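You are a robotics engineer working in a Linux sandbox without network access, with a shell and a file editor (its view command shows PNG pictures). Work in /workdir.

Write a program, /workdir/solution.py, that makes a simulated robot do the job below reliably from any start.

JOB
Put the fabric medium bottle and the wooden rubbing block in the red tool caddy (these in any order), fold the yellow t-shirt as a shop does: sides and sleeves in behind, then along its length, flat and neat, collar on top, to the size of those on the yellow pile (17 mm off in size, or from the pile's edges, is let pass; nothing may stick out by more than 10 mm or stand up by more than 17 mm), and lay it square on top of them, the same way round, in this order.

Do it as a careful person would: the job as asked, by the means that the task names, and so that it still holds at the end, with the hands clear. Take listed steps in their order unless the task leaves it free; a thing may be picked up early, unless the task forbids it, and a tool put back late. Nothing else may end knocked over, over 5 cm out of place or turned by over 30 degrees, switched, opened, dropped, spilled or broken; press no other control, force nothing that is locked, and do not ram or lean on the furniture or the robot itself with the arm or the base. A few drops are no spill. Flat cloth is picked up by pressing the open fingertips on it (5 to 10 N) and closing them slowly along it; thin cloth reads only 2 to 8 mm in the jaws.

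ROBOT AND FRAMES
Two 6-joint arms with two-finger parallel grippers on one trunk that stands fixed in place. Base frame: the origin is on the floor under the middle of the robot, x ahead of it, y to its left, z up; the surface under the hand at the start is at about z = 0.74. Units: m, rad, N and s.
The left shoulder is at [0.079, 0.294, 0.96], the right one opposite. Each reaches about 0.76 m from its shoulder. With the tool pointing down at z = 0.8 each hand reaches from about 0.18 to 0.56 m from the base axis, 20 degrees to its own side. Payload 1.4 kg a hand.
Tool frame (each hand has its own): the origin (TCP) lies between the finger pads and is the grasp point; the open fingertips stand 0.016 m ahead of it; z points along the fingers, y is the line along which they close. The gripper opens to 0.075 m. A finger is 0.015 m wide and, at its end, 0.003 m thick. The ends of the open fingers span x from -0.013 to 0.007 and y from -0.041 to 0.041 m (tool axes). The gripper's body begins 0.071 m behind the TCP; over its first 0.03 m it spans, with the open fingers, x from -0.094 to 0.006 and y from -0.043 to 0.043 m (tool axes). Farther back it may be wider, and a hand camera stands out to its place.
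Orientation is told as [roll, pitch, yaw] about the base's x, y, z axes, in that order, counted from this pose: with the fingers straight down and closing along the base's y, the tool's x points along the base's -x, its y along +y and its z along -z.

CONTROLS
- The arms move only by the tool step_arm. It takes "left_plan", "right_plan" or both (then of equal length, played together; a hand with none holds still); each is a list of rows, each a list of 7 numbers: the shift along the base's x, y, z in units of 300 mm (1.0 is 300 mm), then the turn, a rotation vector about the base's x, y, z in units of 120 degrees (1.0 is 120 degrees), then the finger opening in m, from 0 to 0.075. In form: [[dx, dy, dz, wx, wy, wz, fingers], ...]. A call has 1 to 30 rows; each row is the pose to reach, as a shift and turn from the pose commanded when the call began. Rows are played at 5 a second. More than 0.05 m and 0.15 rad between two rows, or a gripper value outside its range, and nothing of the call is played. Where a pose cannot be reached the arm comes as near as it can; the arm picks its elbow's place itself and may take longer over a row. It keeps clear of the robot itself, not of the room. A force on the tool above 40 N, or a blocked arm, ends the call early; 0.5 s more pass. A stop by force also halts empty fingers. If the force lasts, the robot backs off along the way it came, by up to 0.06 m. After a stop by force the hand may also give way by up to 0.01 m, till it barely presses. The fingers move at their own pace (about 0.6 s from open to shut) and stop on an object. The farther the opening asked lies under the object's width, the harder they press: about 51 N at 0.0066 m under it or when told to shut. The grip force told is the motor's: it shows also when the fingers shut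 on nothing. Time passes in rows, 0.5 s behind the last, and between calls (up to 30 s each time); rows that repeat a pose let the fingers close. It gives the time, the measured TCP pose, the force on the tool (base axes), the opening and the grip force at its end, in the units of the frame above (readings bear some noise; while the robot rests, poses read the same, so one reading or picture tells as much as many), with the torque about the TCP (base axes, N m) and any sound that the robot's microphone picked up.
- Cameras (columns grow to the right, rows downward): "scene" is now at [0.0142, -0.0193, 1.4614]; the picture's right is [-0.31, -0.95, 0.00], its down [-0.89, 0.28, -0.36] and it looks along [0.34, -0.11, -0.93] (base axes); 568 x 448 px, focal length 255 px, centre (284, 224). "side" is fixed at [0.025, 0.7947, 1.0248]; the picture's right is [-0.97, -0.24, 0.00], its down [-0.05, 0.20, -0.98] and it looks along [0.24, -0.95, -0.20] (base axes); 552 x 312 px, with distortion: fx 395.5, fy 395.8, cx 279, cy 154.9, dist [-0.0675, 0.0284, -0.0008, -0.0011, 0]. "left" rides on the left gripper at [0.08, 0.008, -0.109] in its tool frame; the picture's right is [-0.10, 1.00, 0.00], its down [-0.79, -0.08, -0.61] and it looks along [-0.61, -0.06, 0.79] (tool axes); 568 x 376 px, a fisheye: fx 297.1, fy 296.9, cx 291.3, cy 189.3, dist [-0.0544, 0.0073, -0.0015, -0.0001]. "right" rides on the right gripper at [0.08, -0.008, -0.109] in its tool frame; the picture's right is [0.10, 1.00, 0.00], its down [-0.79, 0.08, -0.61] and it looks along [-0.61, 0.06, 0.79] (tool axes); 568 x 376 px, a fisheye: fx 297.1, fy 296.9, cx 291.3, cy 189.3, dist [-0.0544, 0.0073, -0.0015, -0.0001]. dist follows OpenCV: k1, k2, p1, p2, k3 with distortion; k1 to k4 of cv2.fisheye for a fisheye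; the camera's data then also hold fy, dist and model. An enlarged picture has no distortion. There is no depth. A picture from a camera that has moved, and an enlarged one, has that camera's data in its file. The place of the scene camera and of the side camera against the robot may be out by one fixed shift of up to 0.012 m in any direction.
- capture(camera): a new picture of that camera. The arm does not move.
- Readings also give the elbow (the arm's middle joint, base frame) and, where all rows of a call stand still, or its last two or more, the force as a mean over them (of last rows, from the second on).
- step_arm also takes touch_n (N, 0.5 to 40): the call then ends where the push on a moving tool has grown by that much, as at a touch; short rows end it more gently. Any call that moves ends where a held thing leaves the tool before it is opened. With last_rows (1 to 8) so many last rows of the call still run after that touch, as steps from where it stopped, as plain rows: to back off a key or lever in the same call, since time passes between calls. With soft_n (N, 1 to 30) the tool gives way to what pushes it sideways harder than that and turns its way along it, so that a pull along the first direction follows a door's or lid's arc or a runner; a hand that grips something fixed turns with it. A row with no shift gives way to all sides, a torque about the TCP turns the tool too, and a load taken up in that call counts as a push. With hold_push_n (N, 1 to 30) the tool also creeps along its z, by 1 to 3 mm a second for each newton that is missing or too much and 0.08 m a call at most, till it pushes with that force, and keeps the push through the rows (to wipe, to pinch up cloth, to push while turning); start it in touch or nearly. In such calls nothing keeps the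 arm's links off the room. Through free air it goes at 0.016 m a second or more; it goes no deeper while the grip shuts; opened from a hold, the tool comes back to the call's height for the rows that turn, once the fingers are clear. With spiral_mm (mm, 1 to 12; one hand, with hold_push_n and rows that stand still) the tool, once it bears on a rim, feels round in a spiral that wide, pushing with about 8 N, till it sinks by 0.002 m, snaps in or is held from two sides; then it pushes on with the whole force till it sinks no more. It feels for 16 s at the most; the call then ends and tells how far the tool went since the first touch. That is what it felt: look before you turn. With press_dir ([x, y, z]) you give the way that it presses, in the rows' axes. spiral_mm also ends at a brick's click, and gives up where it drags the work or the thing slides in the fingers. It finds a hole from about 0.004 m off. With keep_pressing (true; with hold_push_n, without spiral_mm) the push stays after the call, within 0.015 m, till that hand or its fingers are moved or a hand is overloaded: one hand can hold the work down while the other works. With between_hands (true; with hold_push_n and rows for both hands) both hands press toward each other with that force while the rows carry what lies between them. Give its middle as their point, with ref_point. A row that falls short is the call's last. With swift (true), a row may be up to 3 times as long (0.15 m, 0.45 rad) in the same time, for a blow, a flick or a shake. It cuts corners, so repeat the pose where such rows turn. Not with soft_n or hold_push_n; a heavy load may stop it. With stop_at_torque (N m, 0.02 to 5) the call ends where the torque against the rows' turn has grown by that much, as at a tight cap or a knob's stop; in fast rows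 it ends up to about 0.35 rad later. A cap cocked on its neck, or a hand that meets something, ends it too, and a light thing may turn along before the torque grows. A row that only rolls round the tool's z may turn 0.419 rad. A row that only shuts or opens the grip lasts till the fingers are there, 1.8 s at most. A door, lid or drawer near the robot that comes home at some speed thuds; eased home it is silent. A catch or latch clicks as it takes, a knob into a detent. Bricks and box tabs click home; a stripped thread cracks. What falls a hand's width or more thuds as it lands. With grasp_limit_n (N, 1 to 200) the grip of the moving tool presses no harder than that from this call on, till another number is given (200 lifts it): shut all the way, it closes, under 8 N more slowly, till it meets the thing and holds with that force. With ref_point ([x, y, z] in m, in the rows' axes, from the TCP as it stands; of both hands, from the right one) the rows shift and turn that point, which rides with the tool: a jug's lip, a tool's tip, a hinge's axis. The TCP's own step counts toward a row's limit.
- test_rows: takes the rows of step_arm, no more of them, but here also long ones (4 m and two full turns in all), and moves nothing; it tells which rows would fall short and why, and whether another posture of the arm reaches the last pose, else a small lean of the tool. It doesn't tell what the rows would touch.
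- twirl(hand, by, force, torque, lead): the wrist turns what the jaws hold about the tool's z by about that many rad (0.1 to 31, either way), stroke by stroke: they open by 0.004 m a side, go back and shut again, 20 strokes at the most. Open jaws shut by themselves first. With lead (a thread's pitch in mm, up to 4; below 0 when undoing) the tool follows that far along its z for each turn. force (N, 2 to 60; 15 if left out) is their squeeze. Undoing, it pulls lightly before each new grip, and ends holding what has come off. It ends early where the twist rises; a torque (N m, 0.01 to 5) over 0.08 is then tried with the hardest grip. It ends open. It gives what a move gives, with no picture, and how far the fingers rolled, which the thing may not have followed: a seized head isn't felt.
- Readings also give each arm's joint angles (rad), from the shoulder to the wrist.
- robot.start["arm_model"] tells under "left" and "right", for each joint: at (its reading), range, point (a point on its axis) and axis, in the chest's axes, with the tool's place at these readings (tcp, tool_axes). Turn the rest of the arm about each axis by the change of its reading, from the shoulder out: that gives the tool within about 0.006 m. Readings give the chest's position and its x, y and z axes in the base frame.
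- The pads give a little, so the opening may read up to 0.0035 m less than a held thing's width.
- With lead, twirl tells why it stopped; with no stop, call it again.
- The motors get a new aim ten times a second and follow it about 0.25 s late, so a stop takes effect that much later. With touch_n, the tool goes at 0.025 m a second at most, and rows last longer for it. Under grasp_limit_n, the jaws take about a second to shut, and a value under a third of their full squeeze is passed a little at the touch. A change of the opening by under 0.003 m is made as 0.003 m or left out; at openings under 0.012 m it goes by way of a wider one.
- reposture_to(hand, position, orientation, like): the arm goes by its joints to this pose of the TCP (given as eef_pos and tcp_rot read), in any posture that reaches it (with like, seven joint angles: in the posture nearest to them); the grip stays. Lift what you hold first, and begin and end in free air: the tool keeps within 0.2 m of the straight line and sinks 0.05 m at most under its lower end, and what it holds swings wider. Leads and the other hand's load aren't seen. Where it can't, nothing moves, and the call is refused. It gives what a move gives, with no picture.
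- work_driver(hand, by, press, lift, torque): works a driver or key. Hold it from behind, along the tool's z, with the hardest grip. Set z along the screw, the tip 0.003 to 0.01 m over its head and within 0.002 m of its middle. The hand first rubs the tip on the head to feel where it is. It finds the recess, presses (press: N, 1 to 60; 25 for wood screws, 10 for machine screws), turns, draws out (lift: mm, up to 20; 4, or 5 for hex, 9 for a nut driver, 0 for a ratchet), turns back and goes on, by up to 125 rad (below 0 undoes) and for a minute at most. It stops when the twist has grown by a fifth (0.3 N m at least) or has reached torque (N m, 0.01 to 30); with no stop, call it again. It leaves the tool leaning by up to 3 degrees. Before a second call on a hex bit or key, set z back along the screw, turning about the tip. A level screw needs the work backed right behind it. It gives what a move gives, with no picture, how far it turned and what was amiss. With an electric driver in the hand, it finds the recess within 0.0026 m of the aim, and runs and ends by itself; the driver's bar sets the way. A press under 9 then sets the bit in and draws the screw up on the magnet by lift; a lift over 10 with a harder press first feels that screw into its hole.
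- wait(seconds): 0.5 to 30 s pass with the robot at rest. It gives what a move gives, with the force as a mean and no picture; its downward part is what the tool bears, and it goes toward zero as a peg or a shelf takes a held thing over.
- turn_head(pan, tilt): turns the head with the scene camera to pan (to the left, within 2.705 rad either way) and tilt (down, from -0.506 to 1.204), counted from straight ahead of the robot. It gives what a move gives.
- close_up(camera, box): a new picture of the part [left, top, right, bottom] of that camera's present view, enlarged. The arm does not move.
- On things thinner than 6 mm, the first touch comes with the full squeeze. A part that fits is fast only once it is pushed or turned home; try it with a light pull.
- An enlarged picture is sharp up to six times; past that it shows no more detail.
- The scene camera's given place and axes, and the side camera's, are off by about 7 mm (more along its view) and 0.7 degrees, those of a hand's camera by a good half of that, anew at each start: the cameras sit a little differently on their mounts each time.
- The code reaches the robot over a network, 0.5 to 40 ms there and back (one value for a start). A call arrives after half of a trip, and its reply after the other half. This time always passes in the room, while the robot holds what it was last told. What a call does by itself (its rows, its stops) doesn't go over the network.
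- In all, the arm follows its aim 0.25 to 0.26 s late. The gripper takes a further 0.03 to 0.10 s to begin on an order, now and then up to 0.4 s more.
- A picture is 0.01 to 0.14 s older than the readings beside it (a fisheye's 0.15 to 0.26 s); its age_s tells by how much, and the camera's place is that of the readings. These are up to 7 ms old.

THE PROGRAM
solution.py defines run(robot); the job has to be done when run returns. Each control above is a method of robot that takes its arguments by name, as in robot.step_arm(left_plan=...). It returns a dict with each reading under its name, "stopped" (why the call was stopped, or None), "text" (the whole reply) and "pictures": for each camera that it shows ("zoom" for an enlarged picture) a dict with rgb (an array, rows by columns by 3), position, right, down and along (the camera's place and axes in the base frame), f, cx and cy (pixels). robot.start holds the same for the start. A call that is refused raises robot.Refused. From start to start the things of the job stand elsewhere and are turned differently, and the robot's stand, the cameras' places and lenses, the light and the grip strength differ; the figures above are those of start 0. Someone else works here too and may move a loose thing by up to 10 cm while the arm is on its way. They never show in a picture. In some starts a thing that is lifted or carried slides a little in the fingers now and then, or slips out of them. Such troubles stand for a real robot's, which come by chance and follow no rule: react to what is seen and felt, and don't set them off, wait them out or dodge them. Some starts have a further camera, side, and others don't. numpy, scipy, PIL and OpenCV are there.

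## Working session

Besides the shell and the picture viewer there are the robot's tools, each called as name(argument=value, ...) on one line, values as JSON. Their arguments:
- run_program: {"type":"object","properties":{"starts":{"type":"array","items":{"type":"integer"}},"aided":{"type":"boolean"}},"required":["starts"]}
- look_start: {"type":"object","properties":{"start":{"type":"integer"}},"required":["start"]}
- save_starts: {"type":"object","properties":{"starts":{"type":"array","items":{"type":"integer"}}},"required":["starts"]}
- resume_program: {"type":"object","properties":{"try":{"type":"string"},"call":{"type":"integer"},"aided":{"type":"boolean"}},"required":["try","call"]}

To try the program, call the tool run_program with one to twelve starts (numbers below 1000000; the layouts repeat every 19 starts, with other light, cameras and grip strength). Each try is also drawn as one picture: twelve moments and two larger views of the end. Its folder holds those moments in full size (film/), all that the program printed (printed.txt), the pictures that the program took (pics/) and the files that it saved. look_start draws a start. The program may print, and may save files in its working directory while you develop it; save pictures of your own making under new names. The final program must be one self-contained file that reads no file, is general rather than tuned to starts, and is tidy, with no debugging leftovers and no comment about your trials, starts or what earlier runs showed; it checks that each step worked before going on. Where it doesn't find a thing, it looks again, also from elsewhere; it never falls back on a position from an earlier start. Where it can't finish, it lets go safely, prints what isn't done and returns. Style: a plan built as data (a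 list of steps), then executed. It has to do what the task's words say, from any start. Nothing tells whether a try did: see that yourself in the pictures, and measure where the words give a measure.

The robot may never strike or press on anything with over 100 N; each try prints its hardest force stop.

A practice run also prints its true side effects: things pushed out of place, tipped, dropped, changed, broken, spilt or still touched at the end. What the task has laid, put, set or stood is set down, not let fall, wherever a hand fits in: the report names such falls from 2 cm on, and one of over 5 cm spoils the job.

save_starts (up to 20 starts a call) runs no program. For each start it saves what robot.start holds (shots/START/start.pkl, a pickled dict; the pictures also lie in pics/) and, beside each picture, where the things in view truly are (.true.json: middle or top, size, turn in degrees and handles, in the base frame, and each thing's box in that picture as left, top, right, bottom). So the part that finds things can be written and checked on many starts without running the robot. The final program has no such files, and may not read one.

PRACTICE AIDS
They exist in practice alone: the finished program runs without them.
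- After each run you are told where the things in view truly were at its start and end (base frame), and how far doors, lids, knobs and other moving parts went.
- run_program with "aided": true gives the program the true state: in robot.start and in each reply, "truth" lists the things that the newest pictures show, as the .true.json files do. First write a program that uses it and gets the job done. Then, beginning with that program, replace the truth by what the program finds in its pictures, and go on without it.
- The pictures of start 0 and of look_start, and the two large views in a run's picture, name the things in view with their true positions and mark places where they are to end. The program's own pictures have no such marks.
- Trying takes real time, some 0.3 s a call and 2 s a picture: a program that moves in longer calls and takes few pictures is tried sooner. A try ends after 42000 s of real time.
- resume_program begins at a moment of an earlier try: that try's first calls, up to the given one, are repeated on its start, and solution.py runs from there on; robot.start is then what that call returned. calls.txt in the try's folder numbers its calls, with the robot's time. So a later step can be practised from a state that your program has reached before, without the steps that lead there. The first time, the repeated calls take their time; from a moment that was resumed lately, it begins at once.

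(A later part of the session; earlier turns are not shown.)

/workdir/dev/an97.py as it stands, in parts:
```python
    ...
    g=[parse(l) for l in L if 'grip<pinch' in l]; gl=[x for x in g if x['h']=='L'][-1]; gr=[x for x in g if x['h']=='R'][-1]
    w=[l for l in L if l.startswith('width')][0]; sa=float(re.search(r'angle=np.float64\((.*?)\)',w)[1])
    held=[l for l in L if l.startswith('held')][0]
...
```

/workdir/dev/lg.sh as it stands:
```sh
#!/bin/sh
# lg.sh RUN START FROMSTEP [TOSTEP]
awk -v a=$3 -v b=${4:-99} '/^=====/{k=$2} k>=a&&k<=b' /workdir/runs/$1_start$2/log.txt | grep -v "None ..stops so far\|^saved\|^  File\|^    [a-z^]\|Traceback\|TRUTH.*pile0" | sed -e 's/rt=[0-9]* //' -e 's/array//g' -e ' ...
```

View /workdir/dev/t.png

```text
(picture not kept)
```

```bash
cd /workdir && W=170 dev/lg.sh 040 78 3 | grep -v 'close_up\|capture\|TRUTH\|move<park\|reposture' | sed 's/np.float64//g' | head -120
```

```text
===== 3 take the shirt by the hem
 > register (([ 0. , 0.4, 0. , -0. , 0. , -0. ]), 1412)
 > register (([-0.1, -0.3, -0. , -0. , 0. , 0. ]), 1412)
#76 t=83.9 move<approach n=16 L p=[ 0.4266 -0.1612 0.8123] e=[ 0 -2 2] lean=[-7 34 0] F=[-7.5, 11.2, -0.1] w=0.0445 g=0.0
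 > register (([ 0.3, -0. , 0.3, -0.5, -0.2, 0.9]), 302)
#79 t=85.0 move<approach n=2 L p=[ 0.4278 -0.1533 0.7887] e=[1 4 3] lean=[-7 32 1] F=[-4.7, 6.8, 1.5] w=0.0445 g=0.1
#80 t=86.0 press_on<pinch n=2 L p=[ 0.4307 -0.1557 0.7628] e=[4 1 7] lean=[-6 33 -2] F=[1.1, -4.4, 5.4] w=0.0445 g=0.1
misses {'left': ([0.0052, 0.0004, 0. ])}
#81 t=87.1 touch_down<press_on n=3 L p=[ 0.4319 -0.1587 0.7483] e=[ 5 -2 6] lean=[-6 33 -3] F=[-0.9, 0.6, 8.0] w=0.0445 g=0.0
#82 t=88.9 grip<pinch n=1 L p=[ 0.4352 -0.1677 0.7487] e=[ 8 -11 6] lean=[-6 34 -5] F=[-5.3, 4.1, 7.3] w=0.0034 g=51.6
#84 t=90.5 move<carry_cloth n=4 L p=[ 0.3875 -0.0957 0.7485] e=[ 1 3 -8] lean=[-6 32 -9] F=[3.5, -4.5, -2.2] w=0.0034 g=50.7
#86 t=91.7 move<let_go n=3 L p=[ 0.3902 -0.0856 0.7808] e=[ 4 -3 -6] lean=[ -6 33 -11] F=[4.1, -5.9, -3.0] w=0.0244 g=0.0
 > register (([-4.1, 9.7, 0. , -0. , -0. , 0.8]), 708)
#92 t=100.7 move<approach n=16 L p=[ 0.2804 -0.1506 0.8111] e=[3 0 1] lean=[-2 1 -3] F=[-3.8, 5.9, 1.2] w=0.0454 g=0.0
 > register (([10.6, -2.5, 1.2, -0.6, -1.1, 1.1]), 882)
#95 t=101.9 move<approach n=2 L p=[ 0.2748 -0.1498 0.7894] e=[1 1 3] lean=[-2 0 0] F=[-0.8, 0.7, 1.4] w=0.0454 g=0.2
#96 t=102.8 press_on<pinch n=2 L p=[ 0.2733 -0.1474 0.7597] e=[-1 4 3] lean=[-2 0 0] F=[0.3, 0.4, 1.4] w=0.0454 g=0.1
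#97 t=104.0 touch_down<press_on n=3 L p=[ 0.275 -0.1501 0.7532] e=[1 1 6] lean=[-2 0 -1] F=[-2.7, 0.1, 2.5] w=0.0454 g=0.0
#98 t=105.1 touch_down<press_on n=3 L p=[ 0.2748 -0.1497 0.747 ] e=[1 1 6] lean=[-2 0 -1] F=[-1.1, -0.8, 4.8] w=0.0454 g=0.0
misses {'left': ([-0.0027, 0.0013, 0. ])}
#99 t=106.3 touch_down<press_on n=3 L p=[ 0.2745 -0.1495 0.743 ] e=[0 1 6] lean=[-2 0 -1] F=[1.9, -2.2, 8.3] w=0.0454 g=0.0
#100 t=108.2 grip<pinch n=1 L p=[ 0.2729 -0.1478 0.743 ] e=[-1 3 6] lean=[-2 0 -1] F=[-0.6, 2.2, 8.2] w=0.0 g=39.2
#101 t=109.2 pinch<pinch_and_draw n=2 L p=[ 0.2745 -0.1566 0.7735] e=[ 0 -6 -3] lean=[-1 0 -2] F=[0.5, -0.3, -2.5] w=0.0498 g=0.0
#103 t=110.2 move<approach n=2 L p=[ 0.2776 -0.1517 0.7901] e=[ 3 -1 3] lean=[-2 1 0] F=[-0.1, 0.5, 1.5] w=0.0498 g=0.0
#104 t=111.1 press_on<pinch n=2 L p=[ 0.274 -0.1468 0.7598] e=[0 4 3] lean=[-2 0 0] F=[-0.4, 0.5, 2.2] w=0.0498 g=0.1
#105 t=112.3 touch_down<press_on n=3 L p=[ 0.2752 -0.1494 0.7529] e=[1 2 6] lean=[-2 0 0] F=[-0.2, 0.3, 2.4] w=0.0498 g=0.1
#106 t=113.4 touch_down<press_on n=3 L p=[ 0.2753 -0.1493 0.7453] e=[1 2 6] lean=[-2 0 0] F=[-3.1, 7.3, 2.0] w=0.0498 g=0.1
#107 t=114.6 touch_down<press_on n=3 L p=[ 0.2746 -0.1497 0.7432] e=[1 1 6] lean=[-1 0 0] F=[-0.3, 0.4, 7.8] w=0.0496 g=0.0
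misses {'left': ([-0.0035, 0.0011, 0. ])}
#108 t=115.7 touch_down<press_on n=3 L p=[ 0.2737 -0.1498 0.743 ] e=[0 1 6] lean=[-1 0 0] F=[1.9, -2.6, 9.3] w=0.0496 g=0.0
#109 t=121.3 grip<pinch n=1 L p=[ 0.2732 -0.1503 0.7432] e=[-1 1 6] lean=[-2 0 0] F=[0.8, 1.7, 8.2] w=0.0017 g=0.6
#110 t=122.8 pinch<pinch_and_draw n=2 L p=[ 0.2726 -0.1526 0.7744] e=[-1 -2 -3] lean=[-1 0 -1] F=[4.4, -7.4, -2.2] w=0.0548 g=0.0
#112 t=123.8 move<approach n=2 L p=[ 0.2768 -0.1517 0.7896] e=[ 3 -1 3] lean=[-2 1 0] F=[0.1, 1.4, 2.1] w=0.0548 g=0.1
#113 t=124.7 press_on<pinch n=2 L p=[ 0.2739 -0.1468 0.7596] e=[0 4 3] lean=[-2 0 0] F=[-1.4, -0.2, 2.6] w=0.0548 g=0.1
#114 t=125.9 touch_down<press_on n=3 L p=[ 0.2755 -0.1498 0.7524] e=[1 1 6] lean=[-2 0 0] F=[-4.0, 7.5, 1.5] w=0.0548 g=0.1
#115 t=127.0 touch_down<press_on n=3 L p=[ 0.2753 -0.15 0.745 ] e=[1 1 6] lean=[-2 0 0] F=[-1.7, 4.3, 3.2] w=0.0548 g=0.1
#116 t=128.2 touch_down<press_on n=3 L p=[ 0.2746 -0.1503 0.7432] e=[1 1 6] lean=[-1 0 0] F=[-0.8, 3.7, 9.2] w=0.0546 g=0.0
misses {'left': ([-0.0027, 0.0005, 0. ])}
#117 t=129.3 touch_down<press_on n=3 L p=[ 0.2745 -0.1504 0.743 ] e=[0 1 6] lean=[-1 0 0] F=[0.2, 1.2, 8.6] w=0.0546 g=0.1
#118 t=131.3 grip<pinch n=1 L p=[ 0.2735 -0.1498 0.7434] e=[-1 1 6] lean=[-2 0 0] F=[-1.0, 4.3, 6.6] w=0.0 g=39.7
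#119 t=132.2 pinch<pinch_and_draw n=2 L p=[ 0.2752 -0.1558 0.7736] e=[ 1 -5 -4] lean=[-1 0 -1] F=[1.5, -0.8, -3.0] w=0.0603 g=0.1
#121 t=133.2 move<approach n=2 L p=[ 0.2773 -0.1518 0.7907] e=[ 3 -1 4] lean=[-2 1 0] F=[-0.1, 1.0, 2.7] w=0.0603 g=0.0
#122 t=134.2 press_on<pinch n=2 L p=[ 0.2748 -0.149 0.7612] e=[1 2 4] lean=[-2 0 1] F=[-1.0, 0.3, 3.5] w=0.0603 g=0.1
#123 t=135.4 touch_down<press_on n=3 L p=[ 0.2752 -0.1496 0.7522] e=[1 1 6] lean=[-2 0 0] F=[1.4, -2.7, 1.5] w=0.0603 g=0.1
#124 t=136.5 touch_down<press_on n=3 L p=[ 0.2763 -0.1509 0.7466] e=[2 0 6] lean=[-1 0 0] F=[-1.0, 0.5, 2.4] w=0.0603 g=0.2
#125 t=137.7 touch_down<press_on n=3 L p=[ 0.275 -0.1508 0.7434] e=[1 0 6] lean=[-1 0 0] F=[0.0, 1.3, 8.7] w=0.0603 g=0.0
misses {'left': ([-0.0024, -0.0001, 0. ])}
#126 t=138.8 touch_down<press_on n=3 L p=[ 0.2749 -0.151 0.743 ] e=[1 0 6] lean=[-1 0 0] F=[-0.6, 0.3, 8.0] w=0.0603 g=0.0
#127 t=144.4 grip<pinch n=1 L p=[ 0.2741 -0.1508 0.7429] e=[0 0 6] lean=[-2 0 0] F=[2.2, -3.3, 7.0] w=0.0004 g=1.2
#128 t=145.3 pinch<pinch_and_draw n=2 L p=[ 0.2753 -0.1568 0.7723] e=[ 1 -6 -5] lean=[-1 0 -1] F=[0.5, -1.0, -3.7] w=0.0653 g=0.0
 ~~~~~~^^^^^^^^^^^
 ~~~~~~~~~~~~~~^^^^^^^^^^^^^^^^^^^^^^^^^^^^^^^^^^^
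 ~~~~~^^^^^^^^^^^^^^^^^^^^^^^^^^^^^^^^^^^^^^^^^^^^^^^^^^^^^^^^^^^
main.Trouble: the fingers get no hold on the shirt

#129 t=146.3 grip n=1 L p=[ 0.2736 -0.1528 0.7733] e=[ 0 -2 -4] lean=[-1 -1 -1] F=[0.4, 1.1, -3.6] w=0.0304 g=0.2
#129 t=146.3 grip n=1 R p=[ 0.4198 -0.4179 1.2789] e=[ 0 2 -1] lean=[-14 80 0] F=[-0.2, -0.6, -0.2] w=0.03 g=0.1
```

```bash
cd /workdir && wc -l src/*.py && cat src/f_fold.py
```

```text
  112 src/a_head.py
  200 src/b_view.py
  112 src/c_find.py
  298 src/d_arms.py
  294 src/e_job.py
  601 src/f_fold.py
   46 src/g_run.py
 1663 total

# ---------------------------------------------------------------- cloth

PINCH_OPENING, PINCH_PUSH = 0.045, 5
FOUR_PLIES, BOTH_PLIES, ONE_PLY = 0.003, 0.0023, 0.0013
RIDGE, HOVER = 0.018, 0.062
NEAREST_TIP = (0.218, -np.inf, -np.inf)
# The way of the opening fingers as (outward, up, opening).
RELEASE = [(0.008, 0.0, 0.024), (0.016, 0.03, 0.024)]


def touching_height(pose):
    """How high the fingertips' middle is when their lowest corner is on the cloth."""
    return CLOTH_Z + np.abs(np.sin(np.radians(pose.lean[1:]))) @ [0.01, pose.opening / 2]


def pinch_pose(job, hand, point, yaw, pitch, **limits):
    pose = Pose(raised(point, CLOTH_Z + 0.005), np.array([yaw, pitch, 0]), PINCH_OPENING)
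    return job.arms.posture(hand, pose, PINCH_CHANGES, **limits)


def press_on(job, poses, lags):
    """Sets the open fingertips on the cloth, level, and learns the arms' error in height from the touch."""
    arms = job.arms
    job.approach({hand: pose.shifted(0.04 * UP - lags[hand]) for hand, pose in poses.items()})
    arms.play([{hand: arms.levelled(hand, pose).shifted(0.01 * UP - lags[hand]) for hand, pose in poses.items()}], pace=0.02)
    if arms.touch_down(poses, PINCH_PUSH):
        for hand, pose in poses.items():
            arms.correct(hand, np.clip(touching_height(pose) - arms.measured(hand).tip[2], -0.02, 0.02) * UP)


def pinch(job, places, outline, least=BOTH_PLIES, along=np.zeros(3), skew=1.0):
    """Presses the open fingertips on the cloth and closes them along it.

    places gives each hand's (point, yaw, pitch); outline is cloth for the hands' cameras to go by.
    In the direction `along` both hands have to miss their points alike, to within `skew`.
    """
    arms, misses = job.arms, {}
    poses = {hand: pinch_pose(job, hand, *place) or pinch_pose(job, hand, *place, slack=0.012)
             for hand, place in places.items()}
    if None in poses.values():
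        raise Trouble("the shirt is out of reach")
    lags = job.home_in({hand: pose.shifted(HOVER * UP) for hand, pose in poses.items()}, outline)
    for attempt in range(4):
        for _ in range(4):
            press_on(job, poses, lags)
            for hand, pose in poses.items():
                if along.any():
                    job.sight(hand, outline)
                misses[hand] = LEVEL @ (arms.measured(hand).tip - pose.tip)
            print("misses", misses)  # DEV
            if all(np.linalg.norm(misses[hand]) < 0.007 for hand in poses) and np.ptp(np.dot(list(misses.values()), along)) < skew:
                break
            others = [misses[hand] @ along * along for hand in misses if hand not in poses]
            lags = {hand: lags[hand] + misses[hand] - sum(others) for hand in poses}
            arms.play([{hand: arms.aim[hand].shifted(0.03 * UP) for hand in poses}])
        else:
            press_on(job, poses, lags)
        arms.grip(poses, 0.0, hold_push_n=PINCH_PUSH, **DOWNWARD)
        poses = {hand: pose.opened(pose.opening + 0.005) for hand, pose in poses.items()
                 if not (least if attempt < 2 else ONE_PLY) <= arms.width(hand) < 0.016}
        if not poses:
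            return
        arms.play([{hand: arms.aim[hand].shifted(rise * UP).opened(pose.opening) for hand, pose in poses.items()}
                   for rise in (0.01, 0.04)])
    raise Trouble("the fingers get no hold on the shirt")


def carry_cloth(job, ways, pace):
    if not job.arms.move(ways, pace):
        raise Trouble("an arm was stopped while it carried the shirt")
    if min(map(job.arms.width, ways)) < 0.001:
        raise Trouble("the shirt slipped out of the fingers")


def let_go(job, hands, outward, way=RELEASE):
    """Opens the fingers so that they wipe the pinched ridge outward, and takes the hands away."""
    arms, outward = job.arms, raised(outward, 0.0)
    arms.move({hand: [Pose(np.maximum(arms.aim[hand].tip + out * outward + up * UP, NEAREST_TIP), arms.aim[hand].lean, opening)
                      for out, up, opening in way] for hand in hands}, pace=0.016)
    arms.park(hands, rise=0.06)


# ---------------------------------------------------------------- the sides

HEM_POINT, SHOULDER_POINT, SIDE_POINT = np.array([(0.028, 0.086), (0.392, 0.095), (0.13, 0.135)])
HEM_RANGE, STRIP_ANGLE, STRIP_Y = (0.26, 0.303), -5.0, -0.03
TAUT = 0.012
# Each hand's way as (distance to the right of where it ends, height): up till the shirt hangs free, down to
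# the right so that the right side lies face down, and back over it so that the left side goes under.
ZIGZAGS = {"left": [(-0.066, 0.35)] * 4 + [(0.019, 0.311), (0.15, 0.231), (0.233, 0.166),
                                            (0.194, 0.166), (0.096, 0.053), (0.06, 0.026), (RIDGE, 0.012)],
           "right": [(-0.052, 0.357)] * 4 + [(0.033, 0.318), (0.166, 0.238), (0.263, 0.174),
                                             (0.224, 0.174), (0.103, 0.056), (0.06, 0.026), (RIDGE, 0.012)]}
# A hand in the air droops by this part of its reach beyond some distance.
DROOP, DROOP_FROM = 0.12, 0.62
# How each hand is rolled on its way back.
TRAILING = {"left": -30, "right": 0}


def locate_shirt(job, guess, outline):
    for _ in range(2):
        view = job.look(shirt_box(guess))
        fit = fit_outline(view, guess, outline)
        if fit:
            return fit[0], chart(view, shirt_box(fit[0]), CLOTH_Z)
        guess = guess_shirt(job.look_round()) or guess
    raise Trouble("the shirt does not lie flat where it can be seen")


def hem_in_reach(job):
    """Whether the left hand can pinch the hem with its fingers square to the fold line, and with some reach to spare."""
    pose = pinch_pose(job, "left", job.shirt.at(HEM_POINT) + (0, -0.006), job.shirt.angle, 0)
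    return pose is not None and abs(pose.lean[0] - job.shirt.angle) < 15


def shoulder_in_reach(job):
    pose = pinch_pose(job, "right", job.shirt.at(SHOULDER_POINT), job.shirt.angle, 25, slack=0.035)
    return pose is not None and pose.lean[1] < 34


def pinch_and_draw(job, point, in_reach, beyond=0.0):
    """Pinches the flat shirt with the left hand and draws it, away from its middle, till it is in reach."""
    arms = job.arms
    shirt, outline = locate_shirt(job, job.shirt, SHIRT_OUTLINE)
    pinch(job, {"left": (shirt.at(point), shirt.angle, 0)}, outline)
    way = normed(point - SHIRT_MIDDLE)
    for pull in np.arange(0, 0.16, 0.005):
        job.shirt = shirt.shifted(pull * way)
        if job.shirt.origin[0] < 0.212 or in_reach(job):
            break
    job.shirt = job.shirt.shifted(beyond * way)
    left = Pose(arms.measured("left").tip + raised(job.shirt.origin - shirt.origin, 0.008),
                np.array([*arms.aim["left"].lean[:2], -10]), 0.0)
    right = pinch_pose(job, "right", job.shirt.at(SHOULDER_POINT), shirt.angle, 25)
    carry_cloth(job, {"left": [arms.posture("left", left, other=right, margin=0.025) or left]}, 0.02)


def take_hem(job):
    """Pinches the left fold line at the hem, anew if a ply slips out. A shirt far to the right is first drawn by its side."""
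    job.shirt, _ = locate_shirt(job, job.shirt, SHIRT_OUTLINE)
    if not hem_in_reach(job):
        pinch_and_draw(job, SIDE_POINT, hem_in_reach, beyond=0.015)
        let_go(job, ["left"], job.shirt.axes[1])
    pinch_and_draw(job, HEM_POINT, shoulder_in_reach)
    if job.arms.width("left") < BOTH_PLIES:
        let_go(job, ["left"], job.shirt.axes[1])
        pinch_and_draw(job, HEM_POINT, shoulder_in_reach)


def take_shoulder(job):
    job.shirt, outline = locate_shirt(job, job.shirt, SHIRT_OUTLINE[SHIRT_OUTLINE[:, 0] > 0.24])
    pinch(job, {"right": (job.shirt.at(SHOULDER_POINT), job.shirt.angle, 25)}, outline)


def fold_sides(job):
    """Lifts the shirt by the held line and lays it down in a zigzag, which puts both sides in behind."""
    arms = job.arms
    crease = Frame(np.array([np.clip(job.table_edge + 0.02, *HEM_RANGE), STRIP_Y]), STRIP_ANGLE)
    held = {hand: arms.measured(hand) for hand in HANDS}
    line = held["right"].tip - held["left"].tip
    ways = {}
    for hand, u in (("left", -TAUT / 2), ("right", np.linalg.norm(line) + TAUT / 2)):
        lean = np.array([arms.aim[hand].lean[0] + crease.angle - heading(line), arms.aim[hand].lean[1], 0])
        ways[hand] = [replace(arms.aim[hand], tip=held[hand].tip + 0.04 * UP)]
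        droop = DROOP * max(crease.origin[0] + HEM_POINT[0] + u - DROOP_FROM, 0.0)
        ways[hand] += [Pose(raised(crease.at((HEM_POINT[0] + u, -aside)), CLOTH_Z + height + droop * (height > 0.1)), lean, 0.0)
                       for aside, height in ZIGZAGS[hand]]
        ways[hand][-3:] = [replace(pose, lean=lean + (0, 0, TRAILING[hand])) for pose in ways[hand][-3:]]
    carry_cloth(job, {hand: way[:5] for hand, way in ways.items()}, pace=0.025)
    carry_cloth(job, {hand: way[5:8] for hand, way in ways.items()}, pace=0.025)
    carry_cloth(job, {hand: way[8:] for hand, way in ways.items()}, pace=0.025)
    across = raised(crease.axes[1], 0.0)
    arms.settle({hand: way[-1] for hand, way in ways.items()}, keep=np.outer(across, across))
    let_go(job, HANDS, crease.axes[1])
    job.shirt = crease.shifted((SHIRT_LENGTH, -FOLDED_WIDTH / 2))
    job.hook("strip")  # DEV


# ---------------------------------------------------------------- the partly folded shirt

# From here on the shirt's frame has its origin on the middle line, level with the collar's tips.
STRIP_THICKNESS, PACKET_THICKNESS = 0.011, 0.026


def see_folded(job, length, z):
    """A view of the partly folded shirt, and the points that it covers at height z."""
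    middle = job.shirt.shifted((-length / 2, 0))
    for box in (box_round(middle.at(CORNERS * [length, FOLDED_WIDTH]), 0.06), TABLE_AREA):
        view = job.look(box)
        patches = cloth_patches(view, box, [z], length / 10)
        if patches:
            return view, min(patches, key=lambda patch: np.linalg.norm(patch.mean(0) - middle.origin))
    raise Trouble("the shirt is not in view")


def folded_edges(view, points, thickness):
    """The edges in space of the partly folded shirt: its rim half way up, its print on top."""
    inside, outline = cKDTree(points[::7]), []
    for part, inner in ((0.4, False), (1.0, True)):
        edges = chart(view, box_round(points, 0.02), CLOTH_Z + part * thickness)
        cover = inside.query_ball_point(edges[:, :2], 0.01, return_length=True)
        outline.append(edges[(cover > 0) & ((cover > 36) == inner)])
    return np.vstack(outline)


def frame_through(marks, points):
    """The frame in which two points lie at two marks, the first of them exactly."""
    return Frame(points[0], heading(points[0] - points[1]) - heading(marks[0] - marks[1])).shifted(-marks[0])


def find_marks(job, view, points, floor, thickness):
    """The middles of the collar and of the print of the partly folded shirt."""
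    oval = next(find_prints(view, box_round(points, 0.0), floor + thickness), None)
    if oval is None:
        raise Trouble("the shirt does not lie face up")
    neck = find_neck(view, Frame(oval.origin, job.shirt.angle).shifted(-PRINT_FROM_COLLAR), floor + 0.008)
    guess = oval.shifted(-PRINT_FROM_COLLAR) if neck is None else frame_through([np.zeros(2), PRINT_FROM_COLLAR], [neck, oval.origin])
    return np.array([find_collar(view, guess, floor + 0.003), oval.origin])


def side_line(frame, points, side):
    """A frame along the left (1) or right (-1) edge of the shirt with its sides folded in."""
    u, v = frame.local(points).T
    stations = np.arange(0.05 - SHIRT_LENGTH, -0.055, 0.01)
    edge = [side * np.max(side * v[abs(u - station) < 0.002], initial=-1.0) for station in stations]
    slope, offset = np.polyfit(stations, edge, 1)
    return Frame(frame.at((0, offset)), frame.angle + np.degrees(np.arctan(slope)))


def measure_strip(job):
    """Sets the frame of the shirt with its sides folded in, and the places of its marks. Returns its width and edges."""
    view, points = see_folded(job, SHIRT_LENGTH, CLOTH_Z + 0.4 * STRIP_THICKNESS)
    marks = find_marks(job, view, points, CLOTH_Z, STRIP_THICKNESS)
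    job.shirt = Frame(marks[0], job.shirt.angle)
    for _ in range(2):
        left, right = (side_line(job.shirt, points, side) for side in (1, -1))
        job.shirt = Frame((left.origin + right.origin) / 2, (left.angle + right.angle) / 2)
    job.marks = job.shirt.local(marks)
    middle = (-SHIRT_LENGTH / 2, 0)
    return np.linalg.norm(left.at(middle) - right.at(middle)), folded_edges(view, points, STRIP_THICKNESS)


def measure_packet(job):
    """Sets the frame, the length and the edges of the folded shirt."""
    view, points = see_folded(job, FOLDED_LENGTH, CLOTH_Z + 0.4 * PACKET_THICKNESS)
    job.shirt = frame_through(job.marks, find_marks(job, view, points, CLOTH_Z, PACKET_THICKNESS))
    u, v = job.shirt.local(points).T
    job.packet_length = -np.mean([u[abs(v - side * PINCH_ASIDE) < 0.008].min(initial=0.0) for side in (1, -1)])
    job.packet_edges = folded_edges(view, points, PACKET_THICKNESS)


# ---------------------------------------------------------------- the length

# How far the last fold lies from the collar's tips, and each pinch from the middle line. The left hand gathers
# its ridge short of its aim, so the line of the pinches slants.
FOLD_FROM_COLLAR, PINCH_ASIDE, FOLD_SLANT = 0.222, 0.06, 0.004
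# How the hands are held across the shirt, as (yaw, pitch) at two distances from the robot: leaning apart, side by side.
CROSS_RANGE, CROSS_LEANS = (0.3, 0.5), {"left": [(-98, 38), (-88, 44)], "right": [(78, 36), (82, 36)]}
# The way of the held fold as (distance from its farthest or nearest place, height): up and on, which draws the hem
# after it, then back over the hem half. It stays low, so that the sides and sleeves stay in.
RISING = [(-0.03, 0.07), (0.0, 0.11)]
TUCKING = [(0.085, 0.11), (0.042, 0.066), (0.014, 0.032), (0.0, 0.018)]
NEAREST_FOLD, FOLD_TRAVEL, FOLD_ADVANCE = 0.262, 0.275, (0.03, 0.08)


def held_pose(hand, point, z, tilt=0):
    """A pose of a hand that holds the shirt across; a tilt swings its fingertips toward the collar."""
    yaw, pitch = (np.interp(point[0], CROSS_RANGE, angles) for angles in zip(*CROSS_LEANS[hand]))
    return Pose(raised(point, z), np.array([yaw, pitch, SIDES[hand] * tilt]), 0.0)


def pressing_lean(job, hand, point):
    """The (yaw, pitch) for pressing on the shirt at a point, with room left in the wrist to level the fingertips."""
    pose = held_pose(hand, point, CLOTH_Z + 0.005)
    return (job.arms.posture(hand, pose, PINCH_CHANGES[:500], rolls=(-4, 4), slack=0.012) or pose).lean[:2]


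def pinch_across(job, u, outline, least, skew, slant=0.0):
    """Pinches the folded shirt near both its sides. Returns where in its frame each hand holds it."""
    points = {hand: job.shirt.at((u + side * slant, side * PINCH_ASIDE)) for hand, side in SIDES.items()}
    pinch(job, {hand: (point, *pressing_lean(job, hand, point)) for hand, point in points.items()},
< truncated lines 292-330 >
...ms
    if arms.touch_down(rows[0], force):
        offsets = {hand: arms.measured(hand).tip - start.tip for hand, start in rows[0].items()}
        twists = {hand: arms.aim[hand].lean - start.lean for hand, start in rows[0].items()}
        for row in rows[1:] + rows[-1:] * 2:
            misses = {hand: LEVEL @ (end.tip + offsets[hand] - arms.measured(hand).tip) for hand, end in row.items()}
            if max(map(np.linalg.norm, misses.values())) > 0.004:
                arms.play([{hand: Pose(arms.aim[hand].tip + misses[hand], end.lean + twists[hand], end.opening)
                            for hand, end in row.items()}], pace=0.02, hold_push_n=force, **DOWNWARD)
    eased = {hand: replace(arms.aim[hand], tip=raised(arms.measured(hand).tip, arms.aim[hand].tip[2])) for hand in rows[0]}
    arms.play([eased, {hand: pose.shifted(0.04 * UP) for hand, pose in eased.items()}], pace=0.015)


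def slide(job, rows, force):
    """Sets the fingertips on what lies at the first row, slides it through the others and takes the hands away."""
    arms = job.arms
    arms.move({hand: [start.shifted(0.08 * UP), start.shifted(0.035 * UP)] for hand, start in rows[0].items()})
    arms.play([{hand: arms.levelled(hand, start).shifted(0.015 * UP) for hand, start in rows[0].items()}])
    press_along(job, rows, force)
    arms.park(list(rows[0]))


def working_place(job):
    """Where the pile is put for the shirt to be laid on it: within reach of both hands, a hand's room from the caddy."""
    y = np.clip(job.arms.obstacles["caddy"][0][1] - FOLDED_WIDTH / 2 - 0.11, *WORKING_RANGE)
    return Frame(np.array([max(0.357, job.table_edge + 0.06), y]), WORKING_ANGLE)


def behind_fold(job):
    """The place for the pile in line with the folded shirt."""
    return job.shirt.shifted((-job.packet_length - WORKING_GAP - FOLDED_LENGTH / 2, 0))


def packet_rows(job, goal):
    """Both hands' poses on the folded shirt as its fold goes to a frame. They lean all along as they have to there."""
    fold = job.shirt.shifted((-job.packet_length, 0))
    leans = {hand: np.append(pressing_lean(job, hand, goal.at(PACKET_SPOT * (1, side))), 0) for hand, side in SIDES.items()}
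    rows = []
    for part in np.linspace(0, 1, 2 + int(np.linalg.norm(goal.origin - fold.origin) / 0.045)):
        frame, spot = fold.towards(goal, part), PACKET_SPOT + (0, 0.002 * (part > 0))
        rows.append(job.arms.leaning({hand: Pose(raised(frame.at(spot * (1, side)), CLOTH_Z + 0.008), leans[hand], 0.02)
                                      for hand, side in SIDES.items()}))
    return rows


def push_shirt_out(job):
    """Slides the folded shirt outward with both hands, to make room for the pile between it and the robot."""
    place = working_place(job)
    goal = place.shifted((FOLDED_LENGTH / 2 + WORKING_GAP, 0))
    measure_packet(job)
    for tolerance in (1.0, 1.5, 2.5):
        slide(job, packet_rows(job, goal), PACKET_PRESS)
        job.shirt = goal.shifted((job.packet_length, 0))
        measure_packet(job)
        job.hook("pushed")  # DEV
        if misplacement(behind_fold(job), place, PACKET_SLACK) < tolerance:
            return
    raise Trouble("the shirt does not slide")


def pile_rows(job, frames):
    """The right hand's poses on one spot of the pile as it goes through some frames, with the fingertips side by side."""
    for spot, yaw, pitch in itertools.product(PILE_SPOTS, (0, -10, 10, -20, 20), sorted(range(-20, 42, 4), key=abs)):
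        poses = [Pose(raised(frame.at(spot), PILE_Z + 0.003), np.array([frame.angle + yaw, pitch, 0]), 0.075) for frame in frames]
        if all(job.arms.allows("right", pose.tip, pose.lean)[0] for pose in poses):
            return [{"right": pose} for pose in poses]
    raise Trouble("the pile is out of reach")


def fetch_pile(job):
    """Slides the pile in line with the shirt, behind its fold."""
    job.pile_home = see_pile(job, job.pile.origin)
    job.set_pile(job.pile_home, PILE_Z)
    goal = behind_fold(job)
    for tolerance in (1.0, 1.0, 2.2):
        beside = [goal.shifted((0, -0.22))] if goal.local(job.pile.origin)[1] < -0.25 else []
        slide(job, pile_rows(job, [job.pile, *beside, goal]), PILE_PRESS)
        job.set_pile(see_pile(job, goal.origin), PILE_Z)
        if misplacement(job.pile, goal) < tolerance:
            return
    raise Trouble("the pile does not come within reach of both hands")


# ---------------------------------------------------------------- onto the pile

# How far from the fold it is pinched, and how far the fold ends up behind the hands.
FOLD_PINCH, FOLD_OVERRUN = 0.026, 0.03
# The way of the held fold as (distance short of its end, height over the pile, tilt of the hands): first so high that
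# the shirt's ends climb the pile's edge, then down. It goes higher still if they take the pile along.
CLIMBING = [(0.19, 0.078, 15), (0.145, 0.078, 15), (0.1, 0.075, 15), (0.055, 0.058, 5)]
LANDING = [(0.022, 0.035, 0), (0.0, 0.016, 0)]
MORE_LIFT, MOST_LIFT, MOST_STEER = 0.025, 0.05, 6.0
# The way of the opening fingers that lays the pinched fold over, as (outward, up, opening).
SMOOTHING = [(0.012, 0.0, 0.03), (0.02, 0.01, 0.03), (0.034, 0.004, 0.03), (0.042, -0.004, 0.03), (0.042, 0.03, 0.03)]


def pile_view(job):
    return job.look(box_round(job.pile.origin, 0.19))


def near_end(job, view):
    """The edges of the pile's near end and print, which stay in view while the shirt is drawn on, in the pile's frame."""
    edges = chart(view, box_round(job.pile.origin, 0.16), PILE_Z - 0.007)
    outline = np.column_stack([job.pile.local(edges), edges[:, 2], edges[:, 3:] @ job.pile.axes.T])
    return outline[(outline[:, 0] < -0.06) & (abs(outline[:, 1]) < 0.11)]


def follow_pile(job, pile_end):
    """Looks whether the pile's near end is where it was. If it is not, notes where the pile is and returns True."""
    view = pile_view(job)
    gaps, _ = cKDTree(near_end(job, view)[:, :2]).query(pile_end[abs(pile_end[:, 3]) > 0.7, :2])
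    fit = np.mean(gaps < 0.004) < 0.35 and fit_outline(view, job.pile, pile_end, least=60)
    print("LAY still", np.mean(gaps < 0.004), len(gaps), fit)  # DEV
    if fit:
        job.set_pile(fit[0], PILE_Z)
    return bool(fit)


def fold_row(job, held, pile, short, height, tilt=0, steer=0.0):
    """The poses in which the hands hold the fold over a pile."""
    fold = Frame(pile.at((FOLD_OVERRUN - job.packet_length / 2 + short, 0)), pile.angle + steer)
    middle = (held["left"][0] + held["right"][0]) / 2
    return {hand: held_pose(hand, fold.at(held[hand] + (-middle, 0.002 * side)), PILE_Z + height, tilt) for hand, side in SIDES.items()}


def carry_fold(job, *rows):
    carry_cloth(job, {hand: [row[hand] for row in rows] for hand in HANDS}, 0.02)


def climb_pile(job, held, pile_end):
    """Draws the held shirt up the pile's edge. A pile that comes along is slid back under the hands."""
    place, lift = job.pile, 0.0
    carry_fold(job, *({hand: held_pose(hand, job.shirt.at(held[hand]), z, tilt) for hand in HANDS}
                      for z, tilt in ((CLOTH_Z + 0.035, 0), (PILE_Z + CLIMBING[0][1], 15))))
    for short, height, tilt in CLIMBING:
        for _ in range(3):
            carry_fold(job, fold_row(job, held, job.pile, short, height + lift, tilt))
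            job.hook("climb")  # DEV
            if not follow_pile(job, pile_end):
                break
            lift = min(lift + MORE_LIFT, MOST_LIFT)
            if misplacement(job.pile, place) > 0.8:
                rows = [fold_row(job, held, pile, min(short, 0.13), 0.02) for pile in (job.pile, place)]
                carry_fold(job, rows[0])
                press_along(job, rows, PILE_PRESS / 2)
                job.set_pile(place, PILE_Z)
                carry_fold(job, fold_row(job, held, place, short + 0.04, height + lift, tilt))
                follow_pile(job, pile_end)


def collar_miss(job, short):
    """How far from its place over the pile the collar of the held shirt is, along the pile and to its left."""
    goal = job.pile.shifted(job.marks[0] + (job.packet_length / 2 + short, 0))
    collar = find_neck(pile_view(job), goal.shifted((0.012, 0)), PILE_Z + 0.012)
    print("LAY", job.pile, collar is not None and goal.local(collar))  # DEV
    return np.zeros(2) if collar is None else goal.local(collar)


def lay_on_pile(job):
    """Takes the folded shirt by its fold and draws it up onto the pile, which pulls both its halves straight."""
    length, pile_end = job.packet_length, near_end(job, pile_view(job))
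    held = pinch_across(job, FOLD_PINCH - length, np.vstack([job.packet_edges, job.pile.place(PILE_OUTLINE)]), BOTH_PLIES, skew=0.004)
    print("held", held)  # DEV
    climb_pile(job, held, pile_end)
    steer = 0.0
    for (last, _, _), (short, height, tilt) in zip([CLIMBING[-1], *LANDING], LANDING):
        beyond, aside = collar_miss(job, last)
        steer = np.clip(steer - 0.8 * np.degrees(aside / length), -MOST_STEER, MOST_STEER)
        print("LAY steer", steer)  # DEV
        carry_fold(job, fold_row(job, held, job.pile, short or np.clip(-beyond / 2, -0.005, 0.01), height, tilt, steer))
        job.hook("over")  # DEV
    let_go(job, HANDS, -job.pile.axes[0], SMOOTHING)
    job.set_pile(job.pile, PILE_Z + PACKET_THICKNESS)
    job.hook("done")  # DEV


# ---------------------------------------------------------------- the pile's way back

# The fingertips push the pile's left foot, just over the table, in strokes that are short enough to keep that height.
PUSH_DOWN, PUSH_HEIGHT, PUSH_ASIDE = 4, 0.002, FOLDED_WIDTH / 2 + 0.016
FIRST_STROKE, LONGEST_STROKE = 0.12, 0.21
# How they are set down beside it, as (gap, pitch), the best first.
PUSH_STARTS = [(0.034, -8), (0.034, -4), (0.026, -4), (0.034, 0), (0.024, 0), (0.03, 6), (0.018, 4), (0.018, 8)]
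LESS_YAW = np.outer(np.arange(0, -32, -2), (1, 0, 0))
# The sharpest turn that a pushed pile follows, in degrees a metre, and how far off its middle it is pushed for that.
SHARPEST_TURN, TURN_LEVER = 140, 0.024


def push_pose(job, pile, along=0.0, pitch=-8):
    """The right hand at the left foot of a pile, as square to it as the wrist turns; None if it is out of reach."""
    pose = Pose(raised(pile.at((along, PUSH_ASIDE)), TABLE_Z + 0.01), np.array([90 + pile.angle, pitch, 0]), 0.075)
    return job.arms.posture("right", pose, LESS_YAW, slack=0.016)


def rim_room(job, pose):
    """The gap between the sloping backs of the fingers and the caddy's rim."""
    backs = Frame(pose.tip[:2], pose.lean[0]).at([(0.055 - 0.0014 * pose.lean[1], side * 0.05) for side in (1, -1)])
    return job.caddy.outside(CADDY_SIZE, backs).min()


def steering(pile, goal):
    """The length and the turn (degrees a metre) of the first of the gentlest strokes that take the pile to goal.

    A pushed pile goes square to the two fingertips, so it is steered like a cart.
    """
    aside, distance = pile.local(goal.origin) * (1, -1)
    count = int(np.ceil(distance / LONGEST_STROKE))
    length, slack = distance / count, np.array([0.012, 8.0])
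    effects = length * np.column_stack([np.radians((np.arange(count, 0, -1) - 0.5) * length), np.ones(count)]) / slack
    turns = np.linalg.solve(effects @ effects.T + np.eye(count) / SHARPEST_TURN ** 2, effects @ ([aside, goal.angle - pile.angle] / slack))
    return length, np.clip(turns[0], -SHARPEST_TURN, SHARPEST_TURN)


def stroke(job, length, turn, farther):
    """The right hand's poses for one push, from a place beside the pile that is as clear of the caddy as may be."""
    pile, lever = job.pile, 0.005 - TURN_LEVER * turn / SHARPEST_TURN
    starts = [(pose, along) for along, (gap, pitch) in itertools.product(np.linspace(lever, -0.04, 3), PUSH_STARTS)
              if (pose := push_pose(job, pile.shifted((0, gap + farther)), along, pitch))]
    if not starts:
        raise Trouble("the hand does not get beside the pile")
    start, along = max(starts, key=lambda found: min(rim_room(job, found[0]), 0.0))
    poses, count = [start], int(np.ceil(length / 0.02))
    while len(poses) < count + 2 and (pose := push_pose(job, pile, along, start.lean[1])):
        poses.append(pose)
        pile = Frame(pile.origin + length / count * unit(pose.lean[0] + 180), pose.lean[0] - 90 + turn * length / count)
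    return poses


def feel_for_table(job, pose):
    """Sets the right fingertips down at a pose, level. Returns the height at which they meet something."""
    arms = job.arms
    arms.move({"right": [pose.shifted(0.11 * UP)]})
    arms.settle({"right": pose}, keep=LEVEL)
    arms.play([{"right": replace(arms.levelled("right", pose), tip=raised(arms.aim["right"].tip, TABLE_Z + 0.02))}], pace=0.015)
    arms.touch_down(["right"], PUSH_DOWN)
    return arms.measured("right").tip[2]


def push_pile(job, length, turn):
    """Makes one stroke. Fingers that land on something are set down anew, a little farther off or nearer."""
    arms = job.arms
    for farther in (0.0, 0.012, -0.008):
        poses = stroke(job, length, turn, farther)
        floor = feel_for_table(job, poses[0])
        if floor < TABLE_Z + 0.015:
            z, roll = min(floor, TABLE_Z + 0.007) + PUSH_HEIGHT, arms.aim["right"].lean * (0, 0, 1)
            if arms.play([{"right": Pose(raised(pose.tip, z), pose.lean + roll, pose.opening)} for pose in poses], pace=0.022):
                arms.settle({"right": poses[-1]}, keep=LEVEL)
            job.pile = Frame(arms.measured("right").tip[:2], arms.aim["right"].lean[0] - 90).shifted((0, -PUSH_ASIDE))
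            arms.play([{"right": arms.aim["right"].shifted(raised(0.025 * job.pile.axes[1], 0.012))}])
            break
    arms.park(["right"], rise=0.1)


def is_home(pile, home):
    return np.linalg.norm(pile.origin - home.origin) < 0.045 and abs(pile.angle - home.angle) < 25


def return_pile(job):
    """Slides the pile back to its place, and checks that by the print of the shirt that lies on top."""
    home, job.shirt = job.pile_home, None
    if home is None or is_home(job.pile, home):
        return
    job.arms.obstacles.pop("pile", None)
    marker, _ = see_print(job, job.pile.origin, job.pile_top)
    slip, twist = marker.local(job.pile.origin), job.pile.angle - marker.angle
    last = push_pose(job, home)
    goal = Frame(home.origin, last.lean[0] - 90) if last else home
    for longest in [FIRST_STROKE] + [LONGEST_STROKE] * 5:
        if job.pile.local(home.origin)[1] > -0.022:
            break
        length, turn = steering(job.pile, goal)
        print("PILE stroke", length, turn)  # DEV
        push_pile(job, min(length, longest), turn)
        print("PILE pushed", job.pile)  # DEV
        marker, _ = see_print(job, job.pile.origin, job.pile_top)
        job.pile = Frame(marker.at(slip), marker.angle + twist)
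        print("PILE", job.pile, home)  # DEV
        job.hook("home")  # DEV
    if not is_home(job.pile, home):
        raise Trouble("the pile is not back in its place")
```

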